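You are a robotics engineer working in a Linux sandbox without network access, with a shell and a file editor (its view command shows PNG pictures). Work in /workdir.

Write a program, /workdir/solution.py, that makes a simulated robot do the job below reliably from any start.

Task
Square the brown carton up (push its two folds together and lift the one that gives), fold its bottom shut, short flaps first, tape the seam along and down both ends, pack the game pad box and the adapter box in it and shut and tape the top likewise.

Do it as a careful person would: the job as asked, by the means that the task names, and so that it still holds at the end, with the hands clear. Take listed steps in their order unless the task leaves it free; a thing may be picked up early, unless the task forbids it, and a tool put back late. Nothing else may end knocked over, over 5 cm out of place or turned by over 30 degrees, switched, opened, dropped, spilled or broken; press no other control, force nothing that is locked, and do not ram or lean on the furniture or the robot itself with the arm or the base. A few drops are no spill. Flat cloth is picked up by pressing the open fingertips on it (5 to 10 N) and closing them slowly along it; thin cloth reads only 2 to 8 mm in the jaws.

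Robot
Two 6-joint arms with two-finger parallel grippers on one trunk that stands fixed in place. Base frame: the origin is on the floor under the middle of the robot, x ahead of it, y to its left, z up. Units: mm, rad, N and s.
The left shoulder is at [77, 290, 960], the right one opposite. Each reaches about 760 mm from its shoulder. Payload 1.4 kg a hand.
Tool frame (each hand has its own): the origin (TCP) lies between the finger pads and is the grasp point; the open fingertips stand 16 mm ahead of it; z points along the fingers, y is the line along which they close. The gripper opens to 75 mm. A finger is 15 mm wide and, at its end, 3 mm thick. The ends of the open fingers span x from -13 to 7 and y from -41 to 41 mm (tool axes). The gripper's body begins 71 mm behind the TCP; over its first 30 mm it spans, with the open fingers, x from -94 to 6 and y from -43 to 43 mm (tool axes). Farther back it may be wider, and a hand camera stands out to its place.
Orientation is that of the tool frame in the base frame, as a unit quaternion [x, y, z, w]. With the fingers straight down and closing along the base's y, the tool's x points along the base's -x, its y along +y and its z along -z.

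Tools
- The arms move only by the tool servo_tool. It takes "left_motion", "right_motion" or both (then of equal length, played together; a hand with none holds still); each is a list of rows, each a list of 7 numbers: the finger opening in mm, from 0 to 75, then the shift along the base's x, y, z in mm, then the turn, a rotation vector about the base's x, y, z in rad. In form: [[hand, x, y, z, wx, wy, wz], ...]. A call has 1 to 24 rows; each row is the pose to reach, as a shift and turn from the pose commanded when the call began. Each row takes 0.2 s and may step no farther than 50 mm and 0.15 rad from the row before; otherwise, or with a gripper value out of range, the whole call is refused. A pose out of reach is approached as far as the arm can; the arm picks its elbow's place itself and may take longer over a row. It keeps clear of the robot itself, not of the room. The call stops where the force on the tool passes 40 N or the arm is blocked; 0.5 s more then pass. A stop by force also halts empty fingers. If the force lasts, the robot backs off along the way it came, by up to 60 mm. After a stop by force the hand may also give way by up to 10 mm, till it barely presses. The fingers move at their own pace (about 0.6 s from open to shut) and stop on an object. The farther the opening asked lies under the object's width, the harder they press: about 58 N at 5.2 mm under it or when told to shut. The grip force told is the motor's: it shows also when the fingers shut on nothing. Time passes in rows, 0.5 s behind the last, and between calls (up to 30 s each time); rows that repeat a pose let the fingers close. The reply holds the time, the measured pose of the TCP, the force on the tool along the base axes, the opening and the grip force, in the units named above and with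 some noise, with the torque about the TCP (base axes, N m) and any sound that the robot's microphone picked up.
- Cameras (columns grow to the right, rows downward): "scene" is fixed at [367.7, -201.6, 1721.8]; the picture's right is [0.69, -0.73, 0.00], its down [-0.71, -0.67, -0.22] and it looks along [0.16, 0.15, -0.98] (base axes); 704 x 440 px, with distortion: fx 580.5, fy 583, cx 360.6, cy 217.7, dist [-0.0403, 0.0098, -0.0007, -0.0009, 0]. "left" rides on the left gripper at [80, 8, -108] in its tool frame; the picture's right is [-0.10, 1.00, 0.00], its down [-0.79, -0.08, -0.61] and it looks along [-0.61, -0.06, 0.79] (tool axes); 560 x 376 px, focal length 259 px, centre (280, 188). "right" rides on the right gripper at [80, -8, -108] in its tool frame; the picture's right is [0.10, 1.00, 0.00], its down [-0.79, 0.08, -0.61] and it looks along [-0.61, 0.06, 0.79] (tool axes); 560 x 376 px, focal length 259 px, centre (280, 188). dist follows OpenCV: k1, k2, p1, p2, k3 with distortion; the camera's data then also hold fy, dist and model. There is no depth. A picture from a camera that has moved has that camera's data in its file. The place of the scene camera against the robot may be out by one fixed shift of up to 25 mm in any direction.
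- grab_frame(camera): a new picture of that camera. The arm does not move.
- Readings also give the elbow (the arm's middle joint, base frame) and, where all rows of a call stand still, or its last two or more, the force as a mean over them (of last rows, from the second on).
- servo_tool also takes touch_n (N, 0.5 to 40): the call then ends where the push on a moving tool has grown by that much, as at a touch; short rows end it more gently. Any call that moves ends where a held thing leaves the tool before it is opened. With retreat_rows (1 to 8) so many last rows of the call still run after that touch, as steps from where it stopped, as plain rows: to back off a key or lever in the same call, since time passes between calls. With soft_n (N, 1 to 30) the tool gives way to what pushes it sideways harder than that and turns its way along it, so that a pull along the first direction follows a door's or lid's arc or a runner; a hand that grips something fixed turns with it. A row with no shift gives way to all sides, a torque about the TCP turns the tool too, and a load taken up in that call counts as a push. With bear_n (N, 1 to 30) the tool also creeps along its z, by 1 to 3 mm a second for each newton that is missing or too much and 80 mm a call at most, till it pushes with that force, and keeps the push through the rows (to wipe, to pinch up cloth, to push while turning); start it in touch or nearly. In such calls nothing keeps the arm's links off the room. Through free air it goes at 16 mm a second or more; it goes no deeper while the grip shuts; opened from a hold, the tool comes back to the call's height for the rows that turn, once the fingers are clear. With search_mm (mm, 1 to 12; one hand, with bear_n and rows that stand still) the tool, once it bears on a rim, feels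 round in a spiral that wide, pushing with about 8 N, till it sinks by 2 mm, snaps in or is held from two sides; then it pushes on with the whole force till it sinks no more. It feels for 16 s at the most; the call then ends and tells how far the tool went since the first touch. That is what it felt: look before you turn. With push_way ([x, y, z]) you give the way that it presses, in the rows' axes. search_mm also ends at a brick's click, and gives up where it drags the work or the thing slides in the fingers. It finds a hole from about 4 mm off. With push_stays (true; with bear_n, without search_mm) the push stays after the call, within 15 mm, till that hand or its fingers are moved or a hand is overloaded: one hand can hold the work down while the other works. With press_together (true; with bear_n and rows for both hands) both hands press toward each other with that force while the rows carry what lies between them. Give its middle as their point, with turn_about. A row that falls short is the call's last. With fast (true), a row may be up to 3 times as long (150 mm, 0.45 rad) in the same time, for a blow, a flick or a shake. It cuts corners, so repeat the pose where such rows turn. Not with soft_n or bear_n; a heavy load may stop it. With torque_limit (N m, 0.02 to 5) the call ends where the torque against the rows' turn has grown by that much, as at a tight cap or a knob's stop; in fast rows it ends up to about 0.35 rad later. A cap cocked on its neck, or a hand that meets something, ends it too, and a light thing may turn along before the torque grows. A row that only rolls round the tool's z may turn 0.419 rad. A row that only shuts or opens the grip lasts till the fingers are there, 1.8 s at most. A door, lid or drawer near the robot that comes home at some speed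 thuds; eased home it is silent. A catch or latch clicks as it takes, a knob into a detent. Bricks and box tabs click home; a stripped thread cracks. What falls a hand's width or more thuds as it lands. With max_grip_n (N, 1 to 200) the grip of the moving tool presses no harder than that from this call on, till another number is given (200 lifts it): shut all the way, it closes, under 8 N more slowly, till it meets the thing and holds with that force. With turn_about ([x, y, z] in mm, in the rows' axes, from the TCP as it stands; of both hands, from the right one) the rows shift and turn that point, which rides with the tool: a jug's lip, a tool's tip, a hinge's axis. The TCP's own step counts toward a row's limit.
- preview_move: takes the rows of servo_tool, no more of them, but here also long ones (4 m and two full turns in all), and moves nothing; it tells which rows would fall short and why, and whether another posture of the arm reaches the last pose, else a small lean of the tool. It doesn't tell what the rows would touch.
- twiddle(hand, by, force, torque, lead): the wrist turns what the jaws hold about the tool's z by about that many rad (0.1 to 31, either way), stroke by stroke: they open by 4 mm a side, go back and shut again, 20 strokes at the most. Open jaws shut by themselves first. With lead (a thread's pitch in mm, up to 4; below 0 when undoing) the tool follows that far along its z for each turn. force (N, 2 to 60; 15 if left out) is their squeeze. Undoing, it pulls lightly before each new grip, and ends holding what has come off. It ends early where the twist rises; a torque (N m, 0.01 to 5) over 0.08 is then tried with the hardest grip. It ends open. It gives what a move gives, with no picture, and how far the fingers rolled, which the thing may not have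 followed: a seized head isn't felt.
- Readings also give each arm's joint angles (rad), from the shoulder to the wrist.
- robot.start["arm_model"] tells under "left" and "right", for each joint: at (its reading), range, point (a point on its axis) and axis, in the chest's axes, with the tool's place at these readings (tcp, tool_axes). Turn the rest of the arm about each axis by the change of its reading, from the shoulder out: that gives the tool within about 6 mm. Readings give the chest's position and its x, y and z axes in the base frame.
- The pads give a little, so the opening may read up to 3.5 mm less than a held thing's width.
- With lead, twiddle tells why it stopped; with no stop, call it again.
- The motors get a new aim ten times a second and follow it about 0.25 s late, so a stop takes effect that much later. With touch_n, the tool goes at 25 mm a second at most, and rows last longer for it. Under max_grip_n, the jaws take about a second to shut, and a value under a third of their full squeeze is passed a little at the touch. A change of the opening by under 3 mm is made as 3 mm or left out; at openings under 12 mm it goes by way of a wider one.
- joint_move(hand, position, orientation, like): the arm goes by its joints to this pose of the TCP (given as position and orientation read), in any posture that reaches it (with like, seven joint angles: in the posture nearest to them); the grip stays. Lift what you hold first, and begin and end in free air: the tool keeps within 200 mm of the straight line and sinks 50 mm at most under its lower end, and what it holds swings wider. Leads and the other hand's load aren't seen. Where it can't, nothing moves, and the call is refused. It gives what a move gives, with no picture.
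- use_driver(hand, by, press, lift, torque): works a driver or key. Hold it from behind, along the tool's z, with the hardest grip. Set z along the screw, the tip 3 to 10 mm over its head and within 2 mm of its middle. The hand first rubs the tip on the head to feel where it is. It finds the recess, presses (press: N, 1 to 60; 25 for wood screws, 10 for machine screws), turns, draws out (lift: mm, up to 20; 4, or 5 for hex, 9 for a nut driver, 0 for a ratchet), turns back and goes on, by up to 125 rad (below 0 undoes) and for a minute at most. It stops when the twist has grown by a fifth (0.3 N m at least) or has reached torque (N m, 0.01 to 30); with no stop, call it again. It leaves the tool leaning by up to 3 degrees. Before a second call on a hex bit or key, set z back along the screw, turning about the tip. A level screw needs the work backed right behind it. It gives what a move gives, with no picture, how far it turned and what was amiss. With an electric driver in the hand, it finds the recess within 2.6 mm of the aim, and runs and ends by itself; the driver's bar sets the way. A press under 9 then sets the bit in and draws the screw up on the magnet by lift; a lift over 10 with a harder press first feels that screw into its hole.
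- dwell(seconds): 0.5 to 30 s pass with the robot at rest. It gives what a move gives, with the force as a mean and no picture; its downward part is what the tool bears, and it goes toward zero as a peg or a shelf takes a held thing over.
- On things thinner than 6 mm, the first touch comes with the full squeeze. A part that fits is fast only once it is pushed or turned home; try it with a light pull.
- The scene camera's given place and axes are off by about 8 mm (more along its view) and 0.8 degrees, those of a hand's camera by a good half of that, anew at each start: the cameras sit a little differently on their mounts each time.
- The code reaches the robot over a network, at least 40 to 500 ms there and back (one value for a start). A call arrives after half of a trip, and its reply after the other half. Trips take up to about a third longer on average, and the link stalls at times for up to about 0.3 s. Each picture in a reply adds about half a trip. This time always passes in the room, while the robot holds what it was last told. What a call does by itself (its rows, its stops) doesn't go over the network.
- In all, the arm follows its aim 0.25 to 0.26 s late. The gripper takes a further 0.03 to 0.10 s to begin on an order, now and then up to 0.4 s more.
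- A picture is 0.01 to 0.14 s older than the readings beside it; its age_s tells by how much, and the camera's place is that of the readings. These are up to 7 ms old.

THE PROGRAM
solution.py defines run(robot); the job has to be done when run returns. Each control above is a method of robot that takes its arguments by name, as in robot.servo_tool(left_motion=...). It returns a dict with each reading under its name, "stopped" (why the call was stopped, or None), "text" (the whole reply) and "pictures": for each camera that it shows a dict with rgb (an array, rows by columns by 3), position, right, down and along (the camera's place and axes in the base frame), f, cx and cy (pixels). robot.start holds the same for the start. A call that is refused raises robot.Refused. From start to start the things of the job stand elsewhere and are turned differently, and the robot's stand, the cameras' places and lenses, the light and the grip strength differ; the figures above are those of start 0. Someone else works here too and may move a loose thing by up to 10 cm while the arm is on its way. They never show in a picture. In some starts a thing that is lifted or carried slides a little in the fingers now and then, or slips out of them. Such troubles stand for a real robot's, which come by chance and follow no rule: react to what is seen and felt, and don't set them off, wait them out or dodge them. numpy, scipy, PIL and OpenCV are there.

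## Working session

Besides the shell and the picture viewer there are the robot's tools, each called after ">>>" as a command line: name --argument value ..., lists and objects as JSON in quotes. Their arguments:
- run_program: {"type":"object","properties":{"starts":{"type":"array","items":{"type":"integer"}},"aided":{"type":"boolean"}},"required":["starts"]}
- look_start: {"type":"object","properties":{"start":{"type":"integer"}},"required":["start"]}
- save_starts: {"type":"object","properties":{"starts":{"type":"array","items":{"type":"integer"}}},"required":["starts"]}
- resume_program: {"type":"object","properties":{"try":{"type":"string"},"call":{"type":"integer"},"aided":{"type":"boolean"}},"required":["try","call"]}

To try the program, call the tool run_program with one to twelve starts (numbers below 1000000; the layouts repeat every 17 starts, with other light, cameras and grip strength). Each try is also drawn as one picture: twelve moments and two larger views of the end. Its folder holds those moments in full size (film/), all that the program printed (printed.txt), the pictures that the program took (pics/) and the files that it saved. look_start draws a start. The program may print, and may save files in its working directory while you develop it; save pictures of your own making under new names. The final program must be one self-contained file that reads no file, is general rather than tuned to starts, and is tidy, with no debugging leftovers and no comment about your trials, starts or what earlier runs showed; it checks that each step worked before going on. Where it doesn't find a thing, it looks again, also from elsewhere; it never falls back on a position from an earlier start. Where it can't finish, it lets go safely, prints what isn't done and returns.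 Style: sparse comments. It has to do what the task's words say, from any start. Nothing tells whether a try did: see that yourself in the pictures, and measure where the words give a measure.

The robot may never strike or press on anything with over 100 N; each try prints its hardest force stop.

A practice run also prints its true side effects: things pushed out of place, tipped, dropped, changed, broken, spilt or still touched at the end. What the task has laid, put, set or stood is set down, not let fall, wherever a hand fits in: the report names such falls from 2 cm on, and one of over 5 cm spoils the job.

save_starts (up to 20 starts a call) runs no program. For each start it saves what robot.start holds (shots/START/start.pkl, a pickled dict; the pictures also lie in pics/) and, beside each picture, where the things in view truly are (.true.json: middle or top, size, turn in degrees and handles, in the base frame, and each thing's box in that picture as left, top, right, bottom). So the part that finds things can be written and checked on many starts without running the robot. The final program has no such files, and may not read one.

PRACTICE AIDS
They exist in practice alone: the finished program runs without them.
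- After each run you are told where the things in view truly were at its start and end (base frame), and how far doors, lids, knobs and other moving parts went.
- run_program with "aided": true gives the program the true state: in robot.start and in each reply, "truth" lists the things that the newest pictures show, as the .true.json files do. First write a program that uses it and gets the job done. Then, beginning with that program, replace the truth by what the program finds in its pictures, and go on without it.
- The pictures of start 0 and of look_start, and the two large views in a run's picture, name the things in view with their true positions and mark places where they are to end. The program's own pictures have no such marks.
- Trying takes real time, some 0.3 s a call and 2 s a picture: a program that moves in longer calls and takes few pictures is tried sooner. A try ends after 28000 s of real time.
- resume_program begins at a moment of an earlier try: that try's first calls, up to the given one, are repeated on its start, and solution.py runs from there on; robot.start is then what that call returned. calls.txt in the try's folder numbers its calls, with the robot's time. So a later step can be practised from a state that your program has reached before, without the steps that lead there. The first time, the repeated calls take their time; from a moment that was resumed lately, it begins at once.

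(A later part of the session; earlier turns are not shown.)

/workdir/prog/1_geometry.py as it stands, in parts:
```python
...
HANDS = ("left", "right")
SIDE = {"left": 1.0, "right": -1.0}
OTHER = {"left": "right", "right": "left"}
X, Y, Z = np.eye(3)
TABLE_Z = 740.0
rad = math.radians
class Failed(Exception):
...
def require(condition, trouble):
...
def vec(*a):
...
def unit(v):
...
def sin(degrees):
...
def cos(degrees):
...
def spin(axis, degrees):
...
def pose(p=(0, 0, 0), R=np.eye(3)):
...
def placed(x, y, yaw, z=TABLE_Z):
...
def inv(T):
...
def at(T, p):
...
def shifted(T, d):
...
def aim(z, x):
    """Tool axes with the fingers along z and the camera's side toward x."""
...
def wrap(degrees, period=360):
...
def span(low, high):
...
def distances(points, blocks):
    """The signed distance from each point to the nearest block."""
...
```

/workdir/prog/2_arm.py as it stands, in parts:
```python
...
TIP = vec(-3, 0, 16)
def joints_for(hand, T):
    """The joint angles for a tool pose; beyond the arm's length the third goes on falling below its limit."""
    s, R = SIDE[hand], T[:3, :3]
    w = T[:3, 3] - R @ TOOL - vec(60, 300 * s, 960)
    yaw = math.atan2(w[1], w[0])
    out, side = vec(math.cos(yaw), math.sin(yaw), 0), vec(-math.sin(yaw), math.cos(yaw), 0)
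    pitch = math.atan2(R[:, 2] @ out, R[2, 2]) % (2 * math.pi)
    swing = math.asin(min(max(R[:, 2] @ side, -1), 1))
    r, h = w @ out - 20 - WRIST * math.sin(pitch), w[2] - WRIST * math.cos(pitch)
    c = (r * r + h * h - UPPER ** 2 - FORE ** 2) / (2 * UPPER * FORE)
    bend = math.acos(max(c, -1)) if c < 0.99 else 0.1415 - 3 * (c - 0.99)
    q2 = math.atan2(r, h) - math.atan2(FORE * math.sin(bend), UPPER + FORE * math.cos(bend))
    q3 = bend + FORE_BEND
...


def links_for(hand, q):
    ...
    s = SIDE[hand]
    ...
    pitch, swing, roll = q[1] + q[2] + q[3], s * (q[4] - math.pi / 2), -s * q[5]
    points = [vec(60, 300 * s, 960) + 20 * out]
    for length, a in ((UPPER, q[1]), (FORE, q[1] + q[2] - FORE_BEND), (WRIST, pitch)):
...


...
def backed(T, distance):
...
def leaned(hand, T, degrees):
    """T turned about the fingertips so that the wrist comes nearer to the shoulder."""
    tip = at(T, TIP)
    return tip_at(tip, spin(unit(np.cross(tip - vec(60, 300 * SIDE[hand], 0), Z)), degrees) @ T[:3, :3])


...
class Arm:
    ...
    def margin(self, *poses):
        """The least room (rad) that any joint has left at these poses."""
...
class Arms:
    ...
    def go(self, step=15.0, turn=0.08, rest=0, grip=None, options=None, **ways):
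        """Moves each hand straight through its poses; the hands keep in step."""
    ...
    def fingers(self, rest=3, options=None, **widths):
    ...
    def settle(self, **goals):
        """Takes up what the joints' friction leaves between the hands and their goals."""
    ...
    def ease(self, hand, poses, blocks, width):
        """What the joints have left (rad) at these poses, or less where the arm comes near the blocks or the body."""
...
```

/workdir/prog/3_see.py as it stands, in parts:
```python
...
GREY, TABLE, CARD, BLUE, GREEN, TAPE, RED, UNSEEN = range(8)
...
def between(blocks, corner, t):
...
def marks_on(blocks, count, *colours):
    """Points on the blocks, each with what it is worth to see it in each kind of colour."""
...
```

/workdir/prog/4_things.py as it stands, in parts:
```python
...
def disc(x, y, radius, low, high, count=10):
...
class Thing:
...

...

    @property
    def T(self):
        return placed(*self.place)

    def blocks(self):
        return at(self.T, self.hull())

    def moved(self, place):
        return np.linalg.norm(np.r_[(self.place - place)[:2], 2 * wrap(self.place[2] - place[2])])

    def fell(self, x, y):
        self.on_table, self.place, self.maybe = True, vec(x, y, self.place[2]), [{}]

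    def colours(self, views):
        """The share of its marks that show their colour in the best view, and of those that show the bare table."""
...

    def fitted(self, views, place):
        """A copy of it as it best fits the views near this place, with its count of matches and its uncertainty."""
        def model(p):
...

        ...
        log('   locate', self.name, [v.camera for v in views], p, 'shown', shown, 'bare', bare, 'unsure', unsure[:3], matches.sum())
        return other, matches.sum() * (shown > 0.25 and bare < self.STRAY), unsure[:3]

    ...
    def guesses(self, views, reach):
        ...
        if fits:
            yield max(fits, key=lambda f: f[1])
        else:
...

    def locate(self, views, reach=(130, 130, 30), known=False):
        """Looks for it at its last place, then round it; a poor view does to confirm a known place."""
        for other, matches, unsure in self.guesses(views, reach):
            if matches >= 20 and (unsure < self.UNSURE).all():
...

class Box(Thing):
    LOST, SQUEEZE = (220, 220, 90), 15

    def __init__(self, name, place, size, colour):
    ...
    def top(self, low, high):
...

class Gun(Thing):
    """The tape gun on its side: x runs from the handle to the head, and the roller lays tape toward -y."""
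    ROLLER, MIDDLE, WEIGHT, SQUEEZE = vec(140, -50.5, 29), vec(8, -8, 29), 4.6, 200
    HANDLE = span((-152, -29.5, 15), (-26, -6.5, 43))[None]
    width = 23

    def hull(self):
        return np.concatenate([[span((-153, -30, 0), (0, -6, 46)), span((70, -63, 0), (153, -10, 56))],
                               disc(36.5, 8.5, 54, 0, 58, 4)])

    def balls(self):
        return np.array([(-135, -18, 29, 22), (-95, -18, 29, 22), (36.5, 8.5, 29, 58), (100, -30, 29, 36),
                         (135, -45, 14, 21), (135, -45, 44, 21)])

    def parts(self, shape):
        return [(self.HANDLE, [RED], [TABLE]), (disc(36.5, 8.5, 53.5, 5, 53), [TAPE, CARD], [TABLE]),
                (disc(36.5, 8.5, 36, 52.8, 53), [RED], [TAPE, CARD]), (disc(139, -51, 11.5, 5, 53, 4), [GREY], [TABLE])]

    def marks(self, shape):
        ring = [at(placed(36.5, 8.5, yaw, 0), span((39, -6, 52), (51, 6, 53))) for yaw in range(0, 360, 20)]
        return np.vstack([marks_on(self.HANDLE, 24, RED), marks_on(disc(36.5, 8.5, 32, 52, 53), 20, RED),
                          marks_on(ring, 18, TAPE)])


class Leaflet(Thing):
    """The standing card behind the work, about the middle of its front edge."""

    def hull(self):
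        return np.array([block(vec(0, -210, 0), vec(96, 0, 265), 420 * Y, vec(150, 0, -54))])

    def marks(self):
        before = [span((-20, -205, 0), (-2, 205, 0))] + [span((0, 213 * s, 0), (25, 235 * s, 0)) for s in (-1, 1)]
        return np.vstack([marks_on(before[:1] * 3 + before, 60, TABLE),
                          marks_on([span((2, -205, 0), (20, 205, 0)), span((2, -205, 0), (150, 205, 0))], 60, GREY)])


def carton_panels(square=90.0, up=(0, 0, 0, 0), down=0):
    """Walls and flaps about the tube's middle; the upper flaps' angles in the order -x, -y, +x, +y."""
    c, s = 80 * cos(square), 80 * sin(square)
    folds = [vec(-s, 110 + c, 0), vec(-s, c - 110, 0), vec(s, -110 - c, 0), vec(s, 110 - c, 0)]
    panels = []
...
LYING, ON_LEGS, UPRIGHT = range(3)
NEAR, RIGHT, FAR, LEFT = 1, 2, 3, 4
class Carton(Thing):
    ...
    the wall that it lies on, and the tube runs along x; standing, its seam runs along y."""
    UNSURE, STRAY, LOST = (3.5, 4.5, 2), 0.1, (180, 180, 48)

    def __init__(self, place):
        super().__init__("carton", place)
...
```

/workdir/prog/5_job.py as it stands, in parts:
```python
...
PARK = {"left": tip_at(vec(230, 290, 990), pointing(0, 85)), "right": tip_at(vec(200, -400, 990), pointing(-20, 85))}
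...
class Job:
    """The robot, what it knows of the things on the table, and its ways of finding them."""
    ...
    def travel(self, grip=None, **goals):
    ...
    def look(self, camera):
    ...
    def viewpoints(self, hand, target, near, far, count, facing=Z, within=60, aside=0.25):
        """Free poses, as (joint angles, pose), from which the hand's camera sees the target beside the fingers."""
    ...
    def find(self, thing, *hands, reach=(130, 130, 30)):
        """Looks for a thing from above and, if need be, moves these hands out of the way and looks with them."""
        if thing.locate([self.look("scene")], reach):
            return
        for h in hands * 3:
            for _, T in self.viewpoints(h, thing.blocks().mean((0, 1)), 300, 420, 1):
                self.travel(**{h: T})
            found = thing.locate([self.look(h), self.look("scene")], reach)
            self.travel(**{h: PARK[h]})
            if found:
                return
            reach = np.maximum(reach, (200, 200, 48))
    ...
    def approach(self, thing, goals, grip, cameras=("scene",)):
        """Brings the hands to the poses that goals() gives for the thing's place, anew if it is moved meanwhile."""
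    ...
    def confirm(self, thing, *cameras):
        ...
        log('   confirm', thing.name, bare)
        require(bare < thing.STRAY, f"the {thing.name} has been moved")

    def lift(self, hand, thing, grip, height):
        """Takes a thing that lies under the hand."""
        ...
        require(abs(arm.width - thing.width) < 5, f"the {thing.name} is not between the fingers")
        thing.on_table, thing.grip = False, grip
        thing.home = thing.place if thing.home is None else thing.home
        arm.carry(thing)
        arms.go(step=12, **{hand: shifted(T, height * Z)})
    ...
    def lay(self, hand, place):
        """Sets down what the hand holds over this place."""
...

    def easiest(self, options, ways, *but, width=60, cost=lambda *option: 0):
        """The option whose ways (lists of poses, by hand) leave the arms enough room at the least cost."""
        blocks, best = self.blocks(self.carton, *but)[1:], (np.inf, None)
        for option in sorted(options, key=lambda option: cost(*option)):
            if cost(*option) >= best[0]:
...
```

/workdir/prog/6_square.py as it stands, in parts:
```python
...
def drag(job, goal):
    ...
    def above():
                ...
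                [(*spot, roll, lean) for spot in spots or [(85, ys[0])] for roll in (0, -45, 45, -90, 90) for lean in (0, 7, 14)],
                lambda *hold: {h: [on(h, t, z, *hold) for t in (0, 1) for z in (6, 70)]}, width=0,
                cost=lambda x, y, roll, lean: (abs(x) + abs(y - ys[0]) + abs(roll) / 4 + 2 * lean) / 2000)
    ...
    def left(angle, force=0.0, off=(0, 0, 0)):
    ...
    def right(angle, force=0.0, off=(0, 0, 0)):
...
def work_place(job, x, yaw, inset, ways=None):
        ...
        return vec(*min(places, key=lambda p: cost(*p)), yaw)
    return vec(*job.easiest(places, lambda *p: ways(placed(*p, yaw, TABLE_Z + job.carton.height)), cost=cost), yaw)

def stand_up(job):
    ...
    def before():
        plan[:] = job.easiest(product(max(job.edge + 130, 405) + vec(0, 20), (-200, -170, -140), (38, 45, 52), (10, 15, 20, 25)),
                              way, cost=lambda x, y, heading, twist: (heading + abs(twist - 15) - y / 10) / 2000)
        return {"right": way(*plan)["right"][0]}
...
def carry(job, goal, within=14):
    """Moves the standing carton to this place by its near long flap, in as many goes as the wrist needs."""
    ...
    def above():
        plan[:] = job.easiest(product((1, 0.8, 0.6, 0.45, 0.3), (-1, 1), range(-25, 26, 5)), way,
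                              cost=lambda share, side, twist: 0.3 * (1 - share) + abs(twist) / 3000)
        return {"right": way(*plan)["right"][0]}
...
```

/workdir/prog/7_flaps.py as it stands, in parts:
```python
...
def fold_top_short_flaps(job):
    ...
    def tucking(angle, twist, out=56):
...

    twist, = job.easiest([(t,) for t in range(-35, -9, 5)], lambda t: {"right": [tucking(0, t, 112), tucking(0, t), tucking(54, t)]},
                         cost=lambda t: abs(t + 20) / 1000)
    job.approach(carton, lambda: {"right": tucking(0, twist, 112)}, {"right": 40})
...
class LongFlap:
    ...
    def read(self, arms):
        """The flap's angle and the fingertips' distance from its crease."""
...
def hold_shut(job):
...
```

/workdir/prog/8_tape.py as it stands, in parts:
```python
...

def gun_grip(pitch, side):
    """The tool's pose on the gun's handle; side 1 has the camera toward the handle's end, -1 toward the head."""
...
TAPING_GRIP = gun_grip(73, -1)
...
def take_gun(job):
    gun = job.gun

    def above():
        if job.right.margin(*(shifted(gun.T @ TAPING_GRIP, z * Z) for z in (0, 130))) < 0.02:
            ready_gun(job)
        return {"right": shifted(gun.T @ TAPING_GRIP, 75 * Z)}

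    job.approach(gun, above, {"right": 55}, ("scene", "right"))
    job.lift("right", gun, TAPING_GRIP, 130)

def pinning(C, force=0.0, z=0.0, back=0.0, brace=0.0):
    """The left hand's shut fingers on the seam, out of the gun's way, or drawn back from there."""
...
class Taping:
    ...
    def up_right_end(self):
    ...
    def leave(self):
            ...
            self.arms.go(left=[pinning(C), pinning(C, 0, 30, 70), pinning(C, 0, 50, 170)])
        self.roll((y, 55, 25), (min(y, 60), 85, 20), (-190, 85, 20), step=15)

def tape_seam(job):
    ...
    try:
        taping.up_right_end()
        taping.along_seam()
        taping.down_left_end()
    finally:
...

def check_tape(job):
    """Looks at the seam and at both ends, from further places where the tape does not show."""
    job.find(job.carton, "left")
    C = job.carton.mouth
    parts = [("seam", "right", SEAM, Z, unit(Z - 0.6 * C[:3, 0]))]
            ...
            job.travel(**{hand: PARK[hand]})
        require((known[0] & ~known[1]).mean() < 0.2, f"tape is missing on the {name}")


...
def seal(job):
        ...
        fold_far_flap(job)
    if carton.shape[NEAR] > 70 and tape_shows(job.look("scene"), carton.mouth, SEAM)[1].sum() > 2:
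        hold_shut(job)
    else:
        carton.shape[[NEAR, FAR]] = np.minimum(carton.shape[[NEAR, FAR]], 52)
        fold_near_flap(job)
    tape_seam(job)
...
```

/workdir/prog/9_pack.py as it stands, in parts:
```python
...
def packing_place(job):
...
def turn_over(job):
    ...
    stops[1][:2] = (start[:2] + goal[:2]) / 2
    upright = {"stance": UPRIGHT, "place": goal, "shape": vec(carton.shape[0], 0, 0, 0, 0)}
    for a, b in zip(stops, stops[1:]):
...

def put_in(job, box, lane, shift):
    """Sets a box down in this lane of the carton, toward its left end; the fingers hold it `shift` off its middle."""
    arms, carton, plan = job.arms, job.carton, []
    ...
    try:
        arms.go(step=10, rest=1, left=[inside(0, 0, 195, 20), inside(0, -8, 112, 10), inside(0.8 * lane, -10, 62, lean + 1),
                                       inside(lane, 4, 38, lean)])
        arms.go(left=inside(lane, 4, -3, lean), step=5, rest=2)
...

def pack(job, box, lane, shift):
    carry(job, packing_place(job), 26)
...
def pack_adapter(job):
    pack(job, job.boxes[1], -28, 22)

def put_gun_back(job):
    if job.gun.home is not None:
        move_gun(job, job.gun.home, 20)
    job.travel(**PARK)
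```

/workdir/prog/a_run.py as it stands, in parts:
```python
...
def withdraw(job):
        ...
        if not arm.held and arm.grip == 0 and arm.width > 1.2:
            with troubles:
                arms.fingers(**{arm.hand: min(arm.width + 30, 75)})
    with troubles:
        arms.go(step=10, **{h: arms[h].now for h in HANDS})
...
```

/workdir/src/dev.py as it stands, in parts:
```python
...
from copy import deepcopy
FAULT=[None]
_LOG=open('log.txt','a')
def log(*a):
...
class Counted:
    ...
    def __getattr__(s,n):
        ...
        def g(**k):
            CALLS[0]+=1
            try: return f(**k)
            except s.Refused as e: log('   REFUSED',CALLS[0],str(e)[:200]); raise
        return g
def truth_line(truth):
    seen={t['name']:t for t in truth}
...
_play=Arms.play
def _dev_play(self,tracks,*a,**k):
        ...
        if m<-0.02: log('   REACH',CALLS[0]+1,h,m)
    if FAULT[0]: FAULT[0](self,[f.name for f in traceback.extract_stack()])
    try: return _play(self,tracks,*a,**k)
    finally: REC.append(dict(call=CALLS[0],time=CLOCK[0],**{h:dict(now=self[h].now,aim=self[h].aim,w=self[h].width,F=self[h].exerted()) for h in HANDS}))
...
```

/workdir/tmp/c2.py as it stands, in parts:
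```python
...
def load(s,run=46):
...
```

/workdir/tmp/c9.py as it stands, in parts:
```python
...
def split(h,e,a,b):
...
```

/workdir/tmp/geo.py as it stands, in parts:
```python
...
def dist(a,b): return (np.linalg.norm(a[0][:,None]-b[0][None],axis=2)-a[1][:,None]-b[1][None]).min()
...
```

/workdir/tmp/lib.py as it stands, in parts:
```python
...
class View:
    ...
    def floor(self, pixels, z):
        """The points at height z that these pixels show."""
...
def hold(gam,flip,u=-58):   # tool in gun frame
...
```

```bash
cd /workdir && cp -r prog w/prog_062 && ./ed <<'E'
# ---- things
sub('4','''    def moved(self, place):''','''    def hold(self, x, pitch, side, tilt=0):
        """The tool's pose on it at x; side 1 has the camera toward -x, and the fingers point toward +x and down."""
        R = aim((cos(pitch), 0, -sin(pitch)), -side * vec(sin(pitch), 0, cos(pitch)))
        return pose((x, *self.core), spin(X, tilt) @ R)

    def moved(self, place):''')
sub('4','''        return other, matches.sum() * (shown > 0.25 and bare < self.STRAY), unsure[:3]''',
'''        return other, matches.sum() * (shown > 0.25 and bare < self.STRAY), unsure[:3], shown - bare''')
sub('4','yield max(fits, key=lambda f: f[1])','yield max(fits, key=lambda f: f[1] * f[3])')
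sub('4','for other, matches, unsure in self.guesses','for other, matches, unsure, _ in self.guesses')
sub('4','''"""A copy of it as it best fits the views near this place, with its count of matches and its uncertainty."""''',
'''"""A copy of it as it best fits the views near this place, its count of matches, its uncertainty and how well
        its colours show."""''')
sub('4','''    LOST, SQUEEZE = (220, 220, 90), 15
''','''    LOST, SQUEEZE, HAND, SPOTS = (260, 260, 90), 15, "left", (0, -25, 25)
''')
sub('4','''    def fell(self, x, y):
        super().fell(x, y)
        self.maybe.append({"size": self.size[[0, 2, 1]]})
''','''    @property
    def core(self):
        return 0, self.size[2] - 4

    def grips(self):
        shift = 14 + self.size[0] / 11
        return [self.hold(-side * shift, 90 + side * lean, side) for lean in (0, 6) for side in (1, -1)]

    def fell(self, x, y):
        super().fell(x, y)
        self.maybe.append({"size": self.size[[0, 2, 1]]})
''')
between('4','class Gun(Thing):','class Leaflet','''class Gun(Thing):
    """The tape gun on its side: x runs from the handle to the head, and the roller lays tape toward -y. Upside down
    it is its own mirror image, with its side plate on top."""
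    ROLLER, MIDDLE, WEIGHT, SQUEEZE = vec(140, -50.5, 29), vec(8, -8, 29), 4.6, 200
    LOST, HAND, SPOTS = (260, 260, 180), "right", (-75, -105, -130)
    HANDLE = span((-152, -29.5, 15), (-26, -6.5, 43))[None]
    width, upside_down = 23, False

    @property
    def core(self):
        return self.as_it_lies(vec(0, -18, 23))[1:]

    def as_it_lies(self, points):
        return points * (1, -1, 1) if self.upside_down else points

    def grips(self):
        return [self.hold(-64 - 6 * side, pitch, side) for pitch in (90, 80, 70, 60) for side in (1, -1)]

    def fell(self, x, y):
        super().fell(x, y)
        self.maybe = [{"upside_down": False}, {"upside_down": True}]

    def hull(self):
        return self.as_it_lies(np.concatenate([[span((-153, -30, 0), (0, -6, 46)), span((70, -63, 0), (153, -10, 56))],
                                               disc(36.5, 8.5, 54, 0, 58, 4)]))

    def balls(self):
        balls = np.array([(-135, -18, 29, 22), (-95, -18, 29, 22), (36.5, 8.5, 29, 58), (100, -30, 29, 36),
                          (135, -45, 14, 21), (135, -45, 44, 21)])
        return np.c_[self.as_it_lies(balls[:, :3]), balls[:, 3]]

    def parts(self, shape):
        parts = [(self.HANDLE, [RED], [TABLE]), (disc(36.5, 8.5, 53.5, 5, 53), [TAPE, CARD], [TABLE]),
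                 (disc(36.5, 8.5, 36, 52.8, 53), [RED], [TAPE, CARD]), (disc(139, -51, 11.5, 5, 53, 4), [GREY], [TABLE])]
        return [(self.as_it_lies(blocks), *colours) for blocks, *colours in parts]

    def marks(self, shape):
        yaws = np.linspace(30, 150, 18) if self.upside_down else range(0, 360, 20)
        ring = [at(placed(36.5, 8.5, yaw, 0), span((39, -6, 52), (51, 6, 53))) for yaw in yaws]
        middle = ((span((-30, -30, 55), (100, -8, 56))[None], GREY) if self.upside_down
                  else (disc(36.5, 8.5, 32, 52, 53), RED))
        return np.vstack([marks_on(self.as_it_lies(np.array(blocks)), count, colour) for blocks, colour, count in (
            (self.HANDLE, RED, 24), (*middle, 20), (ring, TAPE, 18))])


''')
# ---- job
sub('5','''        if thing.locate([self.look("scene")], reach):
            return
        for h in hands * 3:
            for _, T in self.viewpoints(h, thing.blocks().mean((0, 1)), 300, 420, 1):
                self.travel(**{h: T})
            found = thing.locate([self.look(h), self.look("scene")], reach)
''','''        if thing.locate([self.look("scene")], reach):
            return
        views = []
        for h in hands * 4:
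            for _, T in self.viewpoints(h, thing.blocks().mean((0, 1)), 300, 460, 1, within=45 if thing.maybe else 60):
                self.travel(**{h: T})
            views = views[-1:] + [self.look(h)]
            found = thing.locate(views + [self.look("scene")], reach)
''')
sub('5','require(bare < thing.STRAY, f"the {thing.name} has been moved")','require(bare < thing.STRAY + 0.1, f"the {thing.name} has been moved")')
sub('5','''        thing.on_table, thing.grip = False, grip
        thing.home = thing.place if thing.home is None else thing.home
''','''        thing.taken(grip)
''')
sub('4','''    def fell(self, x, y):
        self.on_table''','''    def taken(self, grip):
        self.on_table, self.grip = False, grip
        self.home = self.place if self.home is None else self.home

    def fell(self, x, y):
        self.on_table''')
sub('5','''    def easiest(self, options, ways, *but, width=60, cost=lambda *option: 0):
        """The option whose ways (lists of poses, by hand) leave the arms enough room at the least cost."""
        blocks, best = self.blocks(self.carton, *but)[1:], (np.inf, None)
''','''    def crowding(self, thing, place, *but):
        """By how much the thing would come too near to others or to the table's edge at this place."""
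        balls = thing.balls()
        middles = at(placed(*place), balls[:, :3])
        tight = 20 - (distances(middles, self.blocks(thing, *but)[1:]) - balls[:, 3]).min()
        return 5 * max(tight, 0) + 3 * max(self.edge + 40 - middles[:, 0].min(), 0)

    def reaches(self, thing, place):
        """Whether the hand can take the thing from above at this place."""
        blocks = self.blocks(thing)[1:]
        return any(self.arms.ease(thing.HAND, [shifted(placed(*place) @ grip, z * Z) for z in (0, 75)], blocks, 75) > 0
                   for grip in thing.grips())

    def haul(self, thing, goal):
        """Drags a thing to this place with a leaning hand."""
        arms, hand, width, plan = self.arms, thing.HAND, min(thing.width + 34, 75), []

        def way(*hold):
            T = thing.T @ thing.hold(*hold)
            low = at(T, [TIP + s * (width / 2 + 3) * Y for s in (-1, 1)])[:, 2].min()
            T = backed(T, max(TABLE_Z + 5 - low, 0) / -T[2, 2])
            there = shifted(T, np.r_[(goal - thing.place)[:2], 3])
            return {hand: [backed(T, 75), backed(T, 30), T, there, backed(there, 75)]}

        def above():
            plan[:] = self.easiest(product(thing.SPOTS, range(45, 136, 15), (1, -1), range(-36, 37, 9)), way, thing, width=width,
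                                   cost=lambda x, pitch, side, tilt: (abs(pitch - 90) + 3 * abs(tilt) + abs(x) / 3) / 1000)
            return {hand: way(*plan)[hand][0]}

        self.approach(thing, above, {hand: width}, ("scene", hand))
        _, near, T, there, away = way(*plan)[hand]
        arms.go(step=12, **{hand: near})
        arms.settle(**{hand: near})
        arms.go(step=8, rest=1, **{hand: shifted(arms[hand].aim, (T - near)[:3, 3])})
        arms.fingers(options={"max_grip_n": 15}, **{hand: 0})
        log('   haul', thing.name, thing.place, goal, arms[hand].tip - at(T, TIP), arms[hand].width)
        require(arms[hand].width > 12, f"the {thing.name} is not between the fingers")
        thing.taken(None)
        thing.fell(*goal[:2])
        arms.go(step=8, rest=2, **{hand: there})
        arms.fingers(options={"max_grip_n": 200}, **{hand: width})
        arms.go(step=10, **{hand: away})
        self.find(thing, hand)

    def fetch(self, thing):
        """Drags a thing that has got out of an upright hand's reach back into it."""
        def cost(place):
            out = np.linalg.norm((at(placed(*place), thing.SPOTS[0] * X) - SHOULDER[thing.HAND])[:2])
            return (max(out - 440, 0) + thing.moved(place) / 4
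                    + sum(self.crowding(thing, thing.place + t * (place - thing.place)) for t in (0.5, 1)))

        for _ in range(4):
            if self.reaches(thing, thing.place):
                return
            self.haul(thing, min((thing.place + far * vec(cos(a), sin(a), 0) for far in (50, 90, 130, 170)
                                  for a in range(0, 360, 20)), key=cost))
        raise Failed(f"the {thing.name} does not come within reach")

    def easiest(self, options, ways, *but, width=60, cost=lambda *option: 0):
        """The option whose ways (lists of poses, by hand) leave the arms enough room at the least cost."""
        blocks, best = self.blocks(*but)[1:], (np.inf, None)
''')
sub('1','''X, Y, Z = np.eye(3)
''','''SHOULDER = {h: np.array([60, 300 * SIDE[h], 960]) for h in HANDS}
X, Y, Z = np.eye(3)
''')
sub('2','vec(60, 300 * s, 960)\n','SHOULDER[hand]\n')
sub('2','[vec(60, 300 * s, 960) + 20 * out]','[SHOULDER[hand] + 20 * out]')
sub('2','tip - vec(60, 300 * SIDE[hand], 0), Z','tip - SHOULDER[hand], Z')
sub('6','for z in (6, 70)]}, width=0,','for z in (6, 70)]}, carton, width=0,')
sub('6','job.carton.height)), cost=cost), yaw)','job.carton.height)), job.carton,\n                            cost=cost), yaw)')
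sub('6','way, cost=lambda x, y, heading, twist:','way, carton, cost=lambda x, y, heading, twist:')
sub('6','range(-25, 26, 5)), way,\n','range(-25, 26, 5)), way, carton,\n')
sub('7','''tucking(54, t)]},
                         cost''','''tucking(54, t)]},
                         carton, cost''')
# ---- gun
between('8','def gun_grip(','def pinning(','''TAPING_GRIP = Gun("", ()).hold(-58, 73, -1)


def right_gun(job):
    """Raises the gun that lies upside down past the upright, and lets it down on its head in a loose grip."""
    arms, gun, plan = job.arms, job.gun, []
    over = pose((0, 0, 58), spin(X, 180))

    def lowered(grip, place, angle):
        G = placed(*place) @ pose(153 * X, spin(Y, angle)) @ pose(-153 * X)
        T = G @ over @ grip
        return pose(T[:3, 3], spin(G[:3, 1], 2.3 * (50 - angle)) @ T[:3, :3])

    def way(side, *place):
        grip = gun.hold(-118, 50, side)
        return {"right": [shifted(gun.T @ grip, 75 * Z), gun.T @ grip, shifted(lowered(grip, place, 50), 30 * Z),
                          *(lowered(grip, place, angle) for angle in range(50, -1, -10))]}

    def before():
        places = {place: job.crowding(gun, place) + math.dist(place[:2], (450, -490)) for place in product(
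            range(400, 541, 35), range(-560, -419, 35), range(-60, 91, 15))}
        plan[:] = job.easiest([(side, *place) for side in (1, -1) for place in places], way, gun,
                              cost=lambda side, *place: places[place] / 1000)
        return {"right": way(*plan)["right"][0]}

    job.approach(gun, before, {"right": 55}, ("scene", "right"))
    poses = way(*plan)["right"]
    job.lift("right", gun, inv(gun.T) @ poses[1], 110)
    job.travel(right=poses[2])
    arms.go(step=8, rest=2, right=poses[3])
    log('  flip', arms.right.tip - at(poses[3], TIP), arms.right.width)
    job.right.carry()
    gun.place = vec(*plan[1:])
    gun.fell(*gun.place[:2])
    arms.fingers(right=0, options={"max_grip_n": 12})
    arms.go(step=8, turn=0.07, rest=2, right=poses[4:])
    log('  flipped', arms.right.tip - at(poses[-1], TIP), arms.right.width)
    arms.fingers(right=55, options={"max_grip_n": 200})
    arms.go(right=shifted(poses[-1], 75 * Z))


def move_gun(job, goal, within):
    """Moves the gun across the table, in as many goes as the wrist needs."""
    gun, plan = job.gun, []

    def reached(share):
        return gun.place + share * np.r_[(goal - gun.place)[:2], wrap(goal[2] - gun.place[2])]

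    def way(share, k):
        return {"right": [shifted(placed(*reached(t * share)) @ gun.grips()[k], z * Z)
                          for t, z in ((0, 75), (0, 0), (0.5, 20), (1, 0), (1, 75))]}

    def above():
        job.fetch(gun)
        plan[:] = job.easiest(product((1, 0.7, 0.45, 0.25), range(len(gun.grips()))), way, gun,
                              cost=lambda share, k: 0.3 * (1 - share) + k / 200)
        return {"right": way(*plan)["right"][0]}

    for _ in range(8):
        job.find(gun, "right")
        if gun.upside_down:
            job.fetch(gun)
            right_gun(job)
        elif np.linalg.norm((reached(1) - gun.place) * (1, 1, 2.5)) < within:
            return
        else:
            job.approach(gun, above, {"right": 55}, ("scene", "right"))
            place = reached(plan[0])
            job.lift("right", gun, gun.grips()[plan[1]], 20)
            job.arms.go(right=shifted(placed(*place) @ gun.grip, 20 * Z), step=12, turn=0.07)
            job.lay("right", place)
    raise Failed("the tape gun does not get to its place")


def gun_rest(job):
    """A free place where the gun can be taken with the camera toward its head, as taping needs."""
    def cost(x, y, yaw):
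        return (math.dist((x, y, 2 * yaw), (435, -505, 110)) + job.crowding(job.gun, (x, y, yaw), job.carton)) / 1000

    return vec(*job.easiest(product(range(390, 481, 15), (-535, -520, -505, -490), (50, 55, 60, 65)),
                            lambda *place: {"right": [shifted(placed(*place) @ TAPING_GRIP, z * Z) for z in (0, 130)]},
                            job.gun, job.carton, cost=cost))


def ready_gun(job):
    move_gun(job, gun_rest(job), 22)


def take_gun(job):
    gun = job.gun

    def above():
        if job.right.margin(*(shifted(gun.T @ TAPING_GRIP, z * Z) for z in (0, 130))) < 0.02:
            ready_gun(job)
        return {"right": shifted(gun.T @ TAPING_GRIP, 75 * Z)}

    job.approach(gun, above, {"right": 55}, ("scene", "right"))
    job.lift("right", gun, TAPING_GRIP, 130)


''')
sub('8','(min(y, 60), 85, 20), (-190, 85, 20), step=15)','(min(y, 60), 70, 20), step=15)')
sub('8','''def check_tape(job):
    """Looks at the seam and at both ends, from further places where the tape does not show."""
    job.find(job.carton, "left")
''','''def bare_part(job):
    """The part of the strip's way that has no tape, if any; where the tape does not show, the hands look, too."""
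    job.find(job.carton, "left")
''')
sub('8','''        require((known[0] & ~known[1]).mean() < 0.2, f"tape is missing on the {name}")
''','''        if (known[0] & ~known[1]).mean() > 0.2:
            return name
    return None
''')
between('8','''    if carton.shape[NEAR] > 70 and tape_shows''','''    else:
        carton.shape[[NEAR''','''    bare = bare_part(job) if carton.taped else "seam"
    if bare is None:
        return
    if bare != "seam":
        hold_shut(job)
''')
sub('8','''    check_tape(job)
''','''    bare = bare_part(job)
    require(bare is None, f"tape is missing on the {bare}")
''')
sub('8','''        taping.up_right_end()
''','''        taping.up_right_end()
        job.carton.taped = True
''')
sub('4','''    UNSURE, STRAY, LOST = (3.5, 4.5, 2), 0.1, (180, 180, 48)
''','''    UNSURE, STRAY, LOST = (3.5, 4.5, 2), 0.1, (180, 180, 48)
    taped = False
''')
sub('9','"shape": vec(carton.shape[0], 0, 0, 0, 0)}','"shape": vec(carton.shape[0], 0, 0, 0, 0), "taped": False}')
# ---- packing
between('9','def put_in(','''    try:
        arms.go(step=10, rest=1, left=[inside(0, 0, 195''','''def put_in(job, box, lane):
    """Sets a box down in this lane of the carton, toward its left end."""
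    arms, carton, plan = job.arms, job.carton, []

    def inside(x, y, z, lean):
        """The hand with the box's underside z over the carton's floor."""
        R = spin(Y, -lean) @ spin(Z, 90 * np.sign(box.grip[0, 0]) * -1) @ box.grip[:3, :3]
        return carton.mouth @ pose((x, y, 3 - carton.height + box.size[2] + z), R)

    def above():
        job.fetch(box)
        plan[:] = job.easiest(enumerate(box.grips()), lambda k, grip: {"left": [shifted(box.T @ grip, z * Z) for z in (0, 70)]},
                              box, width=75, cost=lambda k, grip: k / 60)
        return {"left": shifted(box.T @ plan[1], 70 * Z)}

    job.find(box, "left")
    job.approach(box, above, {"left": 75}, ("scene", "left"))
    job.lift("left", box, plan[1], 70)
    raised = (leaned("left", shifted(arms.left.aim, 135 * Z), lean) for lean in range(10, 60, 5))
    arms.go(left=next(T for T in raised if arms.left.margin(T) > 0.05), step=25)
    lean = 8 if lane > 0 else 2
    job.approach(carton, lambda: {"left": inside(-30, 0, 205, 22)}, {})
''')
sub('9','def pack(job, box, lane, shift):','def pack(job, box, lane):')
sub('9','put_in(job, box, lane, shift)\n','put_in(job, box, lane)\n')
sub('9','42, 26)','42)'); sub('9','-28, 22)','-28)')
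sub('9','''    if job.gun.home is not None:
        move_gun(job, job.gun.home, 20)
''','''    gun = job.gun
    if gun.home is not None:
        inward = np.r_[unit((SHOULDER["right"] - gun.home)[:2]), 0]
        short = next((d for d in range(0, 200, 15) if job.reaches(gun, gun.home + d * inward)), 0)
        move_gun(job, gun.home + short * inward, 20)
        if gun.moved(gun.home) > 40:
            job.haul(gun, gun.home)
''')
sub('a','''    with troubles:
        job.travel(**PARK)
''','''    with troubles:
        job.travel({h: 75 for h in HANDS if not arms[h].held}, **PARK)
''')
sub('a','times=4','times=5')
E
./p <<'E'
b=Box("",(0,0,0),(135,56,40),BLUE)
def old(way,lean,shift=26): return pose((way * shift, 0, 36), aim(-Z, way * X) @ spin(Y, lean))
for w,l in ((-1,0),(1,0),(-1,-6),(1,-6)): log(w,l,old(w,l)[:3].ravel()*10, (aim(-Z,-Y)@spin(Y,l)).ravel()*10)
for g in b.grips(): log(g[:3].ravel()*10, (spin(Z, 90 * np.sign(g[0, 0]) * -1) @ g[:3, :3]).ravel()*10)
E
```

```text
-1 0 [ -10.    0.    0. -260.    0.   10.    0.    0.    0.    0.  -10.  360.] [  0. -10.   0. -10.   0.   0.   0.   0. -10.]
1 0 [ 10.   0.   0. 260.   0. -10.   0.   0.   0.   0. -10. 360.] [  0. -10.   0. -10.   0.   0.   0.   0. -10.]
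-1 -6 [  -9.9    0.     1.  -260.     0.    10.     0.     0.    -1.     0.    -9.9  360. ] [  0.  -10.    0.   -9.9   0.    1.   -1.    0.   -9.9]
1 -6 [  9.9   0.   -1.  260.    0.  -10.    0.    0.   -1.    0.   -9.9 360. ] [  0.  -10.    0.   -9.9   0.    1.   -1.    0.   -9.9]
[ -10.     0.     0.  -262.7    0.    10.     0.     0.    -0.     0.   -10.   360. ] [ -0. -10.   0. -10.   0.   0.  -0.   0. -10.]
[ 10.    0.    0.  262.7   0.  -10.    0.    0.    0.    0.  -10.  360. ] [  0. -10.   0. -10.  -0.  -0.   0.   0. -10.]
[  -9.9    0.    -1.  -262.7    0.    10.     0.     0.     1.     0.    -9.9  360. ] [ -0.  -10.   -0.   -9.9   0.   -1.    1.    0.   -9.9]
[  9.9   0.    1.  262.7   0.  -10.    0.    0.    1.    0.   -9.9 360. ] [  0.  -10.    0.   -9.9  -0.   -1.    1.    0.   -9.9]
```

```bash
cd /workdir && ./ed <<'E'
sub('4','90 + side * lean, side) for lean','90 - side * lean, side) for lean')
sub('9','spin(Z, 90 * np.sign(box.grip[0, 0]) * -1)','spin(Z, -90 * box.grip[0, 0] / abs(box.grip[0, 0]))')
sub('9','spin(Z, -90 * box.grip[0, 0] / abs(box.grip[0, 0]))','spin(Z, math.copysign(90, -box.grip[0, 0]))')
E
python3 - <<'E'
s=open('/workdir/src/dev.py').read()
s=s.replace("""            CALLS[0]+=1
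""","""            CALLS[0]+=1
            if OPEN and n=='servo_tool':
                h,w=OPEN.pop()
                for row in k[h+'_motion'][-3:]: row[0]=w
""")
s=s.replace("FAULT=[None]\n","FAULT=[None]; OPEN=[]\n",1)
s=s.replace("""    if FAULT[0]: FAULT[0](self,[f.name for f in traceback.extract_stack()])
""","""    if FAULT[0]: FAULT[0](self,[f.name for f in traceback.extract_stack()],tracks)
""")
s+='''
def drop(hand,places,rows):
    """Opens the fingers once, some rows into the moves made under these functions."""
    def make(job,luck):
        left=[int(luck.integers(*rows))]
        def fn(arms,stack,tracks):
            if hand not in tracks or not any(all(p in stack for p in ps.split('+')) for ps in places): return
            if not (arms[hand].grip==0 and arms[hand].width>1.2): return
            t=tracks[hand]; left[0]-=len(t)
            if left[0]>0: return
            FAULT[0]=None; t=t[:max(len(t)+left[0],0)+3]
            if len(t)>8: _play(arms,{hand:t[:-8]})
            OPEN.append((hand,min(arms[hand].width+14,75))); _play(arms,{hand:t[-8:]})
            log('INJECT',CALLS[0],stack[-6:-1],t[max(len(t)-3,0)][:3,3])
            _play(arms,{hand:t[-1:]*5}); raise Failed('injected drop')
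        return fn
    return make
'''
open('/workdir/src/dev.py','w').write(s)
E
./mk back && time ./dr square back
```

```text
# 0 t=717 calls=304 == square|!! game pad box 9 left 0.71|!! game pad box 10 left 2.31
# 1 t=715 calls=303 == square|!! game pad box 9 left -3.09|!! game pad box 10 left -0.82|!! game pad box 11 left 2.63|!! game pad box 14 left 2.57
# 2 t=412 calls=169 == square|!! game pad box 15 left -0.46|== pad|FAILED 172   line 1038, in haul|File "/workdir/dry.py", line 46, in <lambda>|line 27, in require|raise Failed(trouble)|solution.Failed: the game pad box is not between the fingers
# 3 t=715 calls=303 == square|!! game pad box 9 left -2.26|!! tape gun 9 right -1.97|!! game pad box 10 left -0.42|!! tape gun 10 right 0.63
# 4 t=716 calls=303 
# 5 t=710 calls=302 
# 7 t=732 calls=310 == square|!! game pad box 9 left -2.49|!! game pad box 10 left -0.61|== seal|!! arms 105 31.37|== seal2|!! arms 258 32.46
# 8 t=711 calls=302 == square|!! tape gun 9 right 1.36
# 10 t=711 calls=302 
# 12 t=710 calls=302 
# 13 t=714 calls=302 == square|!! tape gun 9 right -3.91|!! tape gun 10 right -1.18
# 15 t=700 calls=297 == square|!! game pad box 4 left -3.74|!! game pad box 5 left -1.77|!! game pad box 6 left 1.9
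real	3m6.033s
user	3m5.623s
sys	0m0.355s
```

```bash
cd /workdir && cat > w/mkjob.py <<'E'
LAY=pickle.load(open('/workdir/w/layouts.pkl','rb'))
class R0:
    start={h+k:v for h in HANDS for k,v in (('_position',PARK[h][:3,3]),('_orientation',Rotation.from_matrix(PARK[h][:3,:3]).as_quat()),('_grip_width',75))}
def mkjob(n):
    job=Job(R0()); st=LAY[n]
    for k,o in dict(job=job,arms=job.arms,left=job.left,right=job.right,carton=job.carton,gun=job.gun,b0=job.boxes[0],b1=job.boxes[1]).items(): vars(o).update({a:(b.copy() if hasattr(b,'copy') else b) for a,b in st[k].items()})
    for h in HANDS: job.arms[h].read=job.arms[h].sent=PARK[h]
    return job
E
./p <<'E'
exec(open('w/mkjob.py').read())
for n in sorted(LAY):
    job=mkjob(n); c=job.carton; c.stance=UPRIGHT; c.shape=vec(92,0,0,0,0); c.place=packing_place(job)
    for b in job.boxes:
        out=[]
        for but in ((b,),(b,c),(b,c,*job.boxes)):
            out.append(np.array([150*job.arms.ease('left',[shifted(b.T@g,z*Z) for z in (0,75)],job.blocks(*but)[1:],75) for g in b.grips()]).round().astype(int))
        if out[0][:2].max()<8: log(n,b.name,b.place,c.place,*out)
E
```

```text
2 game pad box [383.2  92.2 -10.4] [380.  -95.  -41.3] [-10 -95  -4 -98] [ 57 -95  56 -98] [ 90 -95  78 -98]
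8 game pad box [450. 175.   0.] [380.  -80.  -41.3] [  -1 -114    0 -116] [  -1 -114    0 -116] [  74 -114   96 -116]
8 adapter box [449. 257.   8.] [380.  -80.  -41.3] [   6 -123    6 -125] [   6 -123    6 -125] [  74 -123   95 -125]
```

```bash
cd /workdir && ./ed <<'E'
between('5','''        blocks = self.blocks(thing)[1:]
        return any(''','''    def haul(''','''        blocks, hand = self.blocks(thing)[1:], thing.HAND
        ways = ([shifted(placed(*place) @ grip, z * Z) for z in (0, 75)] for grip in thing.grips())
        return any(self.arms[hand].margin(*way) > 0 and self.arms.ease(hand, way, blocks, 75) > -0.08 for way in ways)

''')
E
./p <<'E'
exec(open('w/mkjob.py').read())
import time
for n in (0,7):
    job=mkjob(n); c=job.carton; c.stance=ON_LEGS; c.shape=vec(92,90,90,90,90); c.place=vec(440,-80,60); gun=job.gun
    log('edge',job.edge)
    class Stop(Exception): pass
    def approach(thing,goals,*a):
        g=goals(); raise Stop
    job.approach=approach
    for place,ud in (((524,-562,81),0),((503,-566,-163),1),((560,-400,20),1),((450,-420,-60),1),((600,-500,150),0),((620,-350,-90),0),((400,-330,100),0),((450,-500,100),1),((450,-500,-40),1)):
        gun.place=vec(*place); gun.upside_down=bool(ud); t=time.time()
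        r=job.reaches(gun,gun.place); log(place,ud,'reaches',r)
        try:
            job.fetch(gun)
            if ud: right_gun(job)
        except Stop: pass
        log('   %.1fs'%(time.time()-t))
E
```

```text
edge 300.0
(524, -562, 81) 0 reaches False
   easiest (-75, 120, 1, 0) 0.0
   0.1s
(503, -566, -163) 1 reaches False
   easiest (-75, 120, -1, 0) 0.0
   0.1s
(560, -400, 20) 1 reaches True
   easiest (-1, 435, -490, -60) 1.86
   3.6s
(450, -420, -60) 1 reaches True
   easiest (-1, 435, -490, -60) 0.0
   0.1s
(600, -500, 150) 0 reaches False
   easiest (-75, 135, -1, 0) 0.0
   0.2s
(620, -350, -90) 0 reaches False
   easiest (-75, 90, 1, 9) 0.0
   0.1s
(400, -330, 100) 0 reaches True
   0.0s
(450, -500, 100) 1 reaches True
   easiest (1, 435, -490, -60) 12.63
   3.8s
(450, -500, -40) 1 reaches True
   easiest (-1, 435, -490, -60) 3.87
   3.8s
edge 300.0
(524, -562, 81) 0 reaches False
   easiest (-75, 120, 1, 0) 0.0
   0.1s
(503, -566, -163) 1 reaches False
   easiest (-75, 120, -1, 0) 0.0
   0.1s
(560, -400, 20) 1 reaches True
   easiest (-1, 435, -490, -60) 1.78
   3.8s
(450, -420, -60) 1 reaches True
   easiest (-1, 435, -490, -60) 0.0
   0.2s
(600, -500, 150) 0 reaches False
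   easiest (-75, 135, -1, 0) 0.0
   0.2s
(620, -350, -90) 0 reaches False
   easiest (-75, 90, 1, 9) 0.0
   0.1s
(400, -330, 100) 0 reaches True
   0.0s
(450, -500, 100) 1 reaches True
   easiest (1, 435, -490, -60) 12.4
   3.8s
(450, -500, -40) 1 reaches True
   easiest (-1, 435, -490, -60) 3.92
   3.9s
```

```bash
cd /workdir && ./p <<'E'
exec(open('w/mkjob.py').read())
job=mkjob(0); c=job.carton; c.stance=ON_LEGS; c.shape=vec(92,90,90,90,90); c.place=vec(440,-80,60); gun=job.gun; gun.upside_down=True
over = pose((0, 0, 58), spin(X, 180))
def lowered(grip, place, angle):
    G = placed(*place) @ pose(153 * X, spin(Y, angle)) @ pose(-153 * X)
    T = G @ over @ grip
    return pose(T[:3, 3], spin(G[:3, 1], 2.3 * (50 - angle)) @ T[:3, :3])
B=job.blocks(gun)[1:]
yaws=range(-120,121,15); log(np.array(yaws))
for side in (1,-1):
    g=gun.hold(-118,50,side)
    for p in ((450,-480),(500,-460)):
        log('start',side,p,np.array([100*job.arms.ease('right',[shifted(placed(*p,y)@g,z*Z) for z in (0,110)],B,60) for y in yaws]).round().astype(int))
        log('end  ',side,p,np.array([100*job.arms.ease('right',[lowered(g,(*p,y),a) for a in range(50,-1,-10)],B,60) for y in yaws]).round().astype(int))
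g=gun.hold(-118,50,-1)
for a in (50,25,0): T=lowered(g,(450,-480,-45),a); log(T[:3,3],T[:3,2]*100,np.degrees(joints_for('right',T)))
T=placed(450,-480,-45)@g; log(np.degrees(joints_for('right',T)))
E
```

```text
[-120 -105  -90  -75  -60  -45  -30  -15    0   15   30   45   60   75   90  105  120]
start 1 (450, -480) [ -52    9    5   31   66   52   27    8    5   45   71   34    4  -41 -119 -219 -301]
end   1 (450, -480) [-116  -87 -108 -108 -108 -108 -108 -108 -108 -108 -108  -90 -126 -173 -284 -577 -628]
start 1 (500, -460) [-163  -37  -10    3   38   70   57   42   34   54   87   51   11  -55 -172 -286 -547]
end   1 (500, -460) [-180 -129  -91 -108 -108 -108 -108 -108 -108 -108 -108 -108 -155 -206 -490 -619 -676]
start -1 (450, -480) [-103    1  -15   14    6  -36  -83  -83  -33   14   53   44    3  -80 -223 -501 -585]
end   -1 (450, -480) [-137 -108    2   32   37   35   22   10   28   42   20 -110 -146 -192 -234 -322 -605]
start -1 (500, -460) [-238  -75  -19  -14   10  -30  -72 -100  -54   -9   33   53    7 -110 -270 -557 -627]
end   -1 (500, -460) [-199 -149 -110   25   43   39   38   38   41   46   32    5 -174 -224 -303 -615 -660]
[ 441.2 -496.7  970.1] [ 70.7 -70.7  -0. ] [-16.7   8.2 150.9 -69.1 118.3  -0. ]
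[ 382.2 -437.7  886.3] [ 59.6 -59.6 -53.7] [-12.9  -5.1 149.9 -17.9 116.6  18.6]
[ 353.8 -409.3  775. ] [ 29.9 -29.9 -90.6] [-17.8  18.  137.6   1.9 101.1  24.9]
[   4.    34.   155.9  -38.7  119.  -138.6]
```

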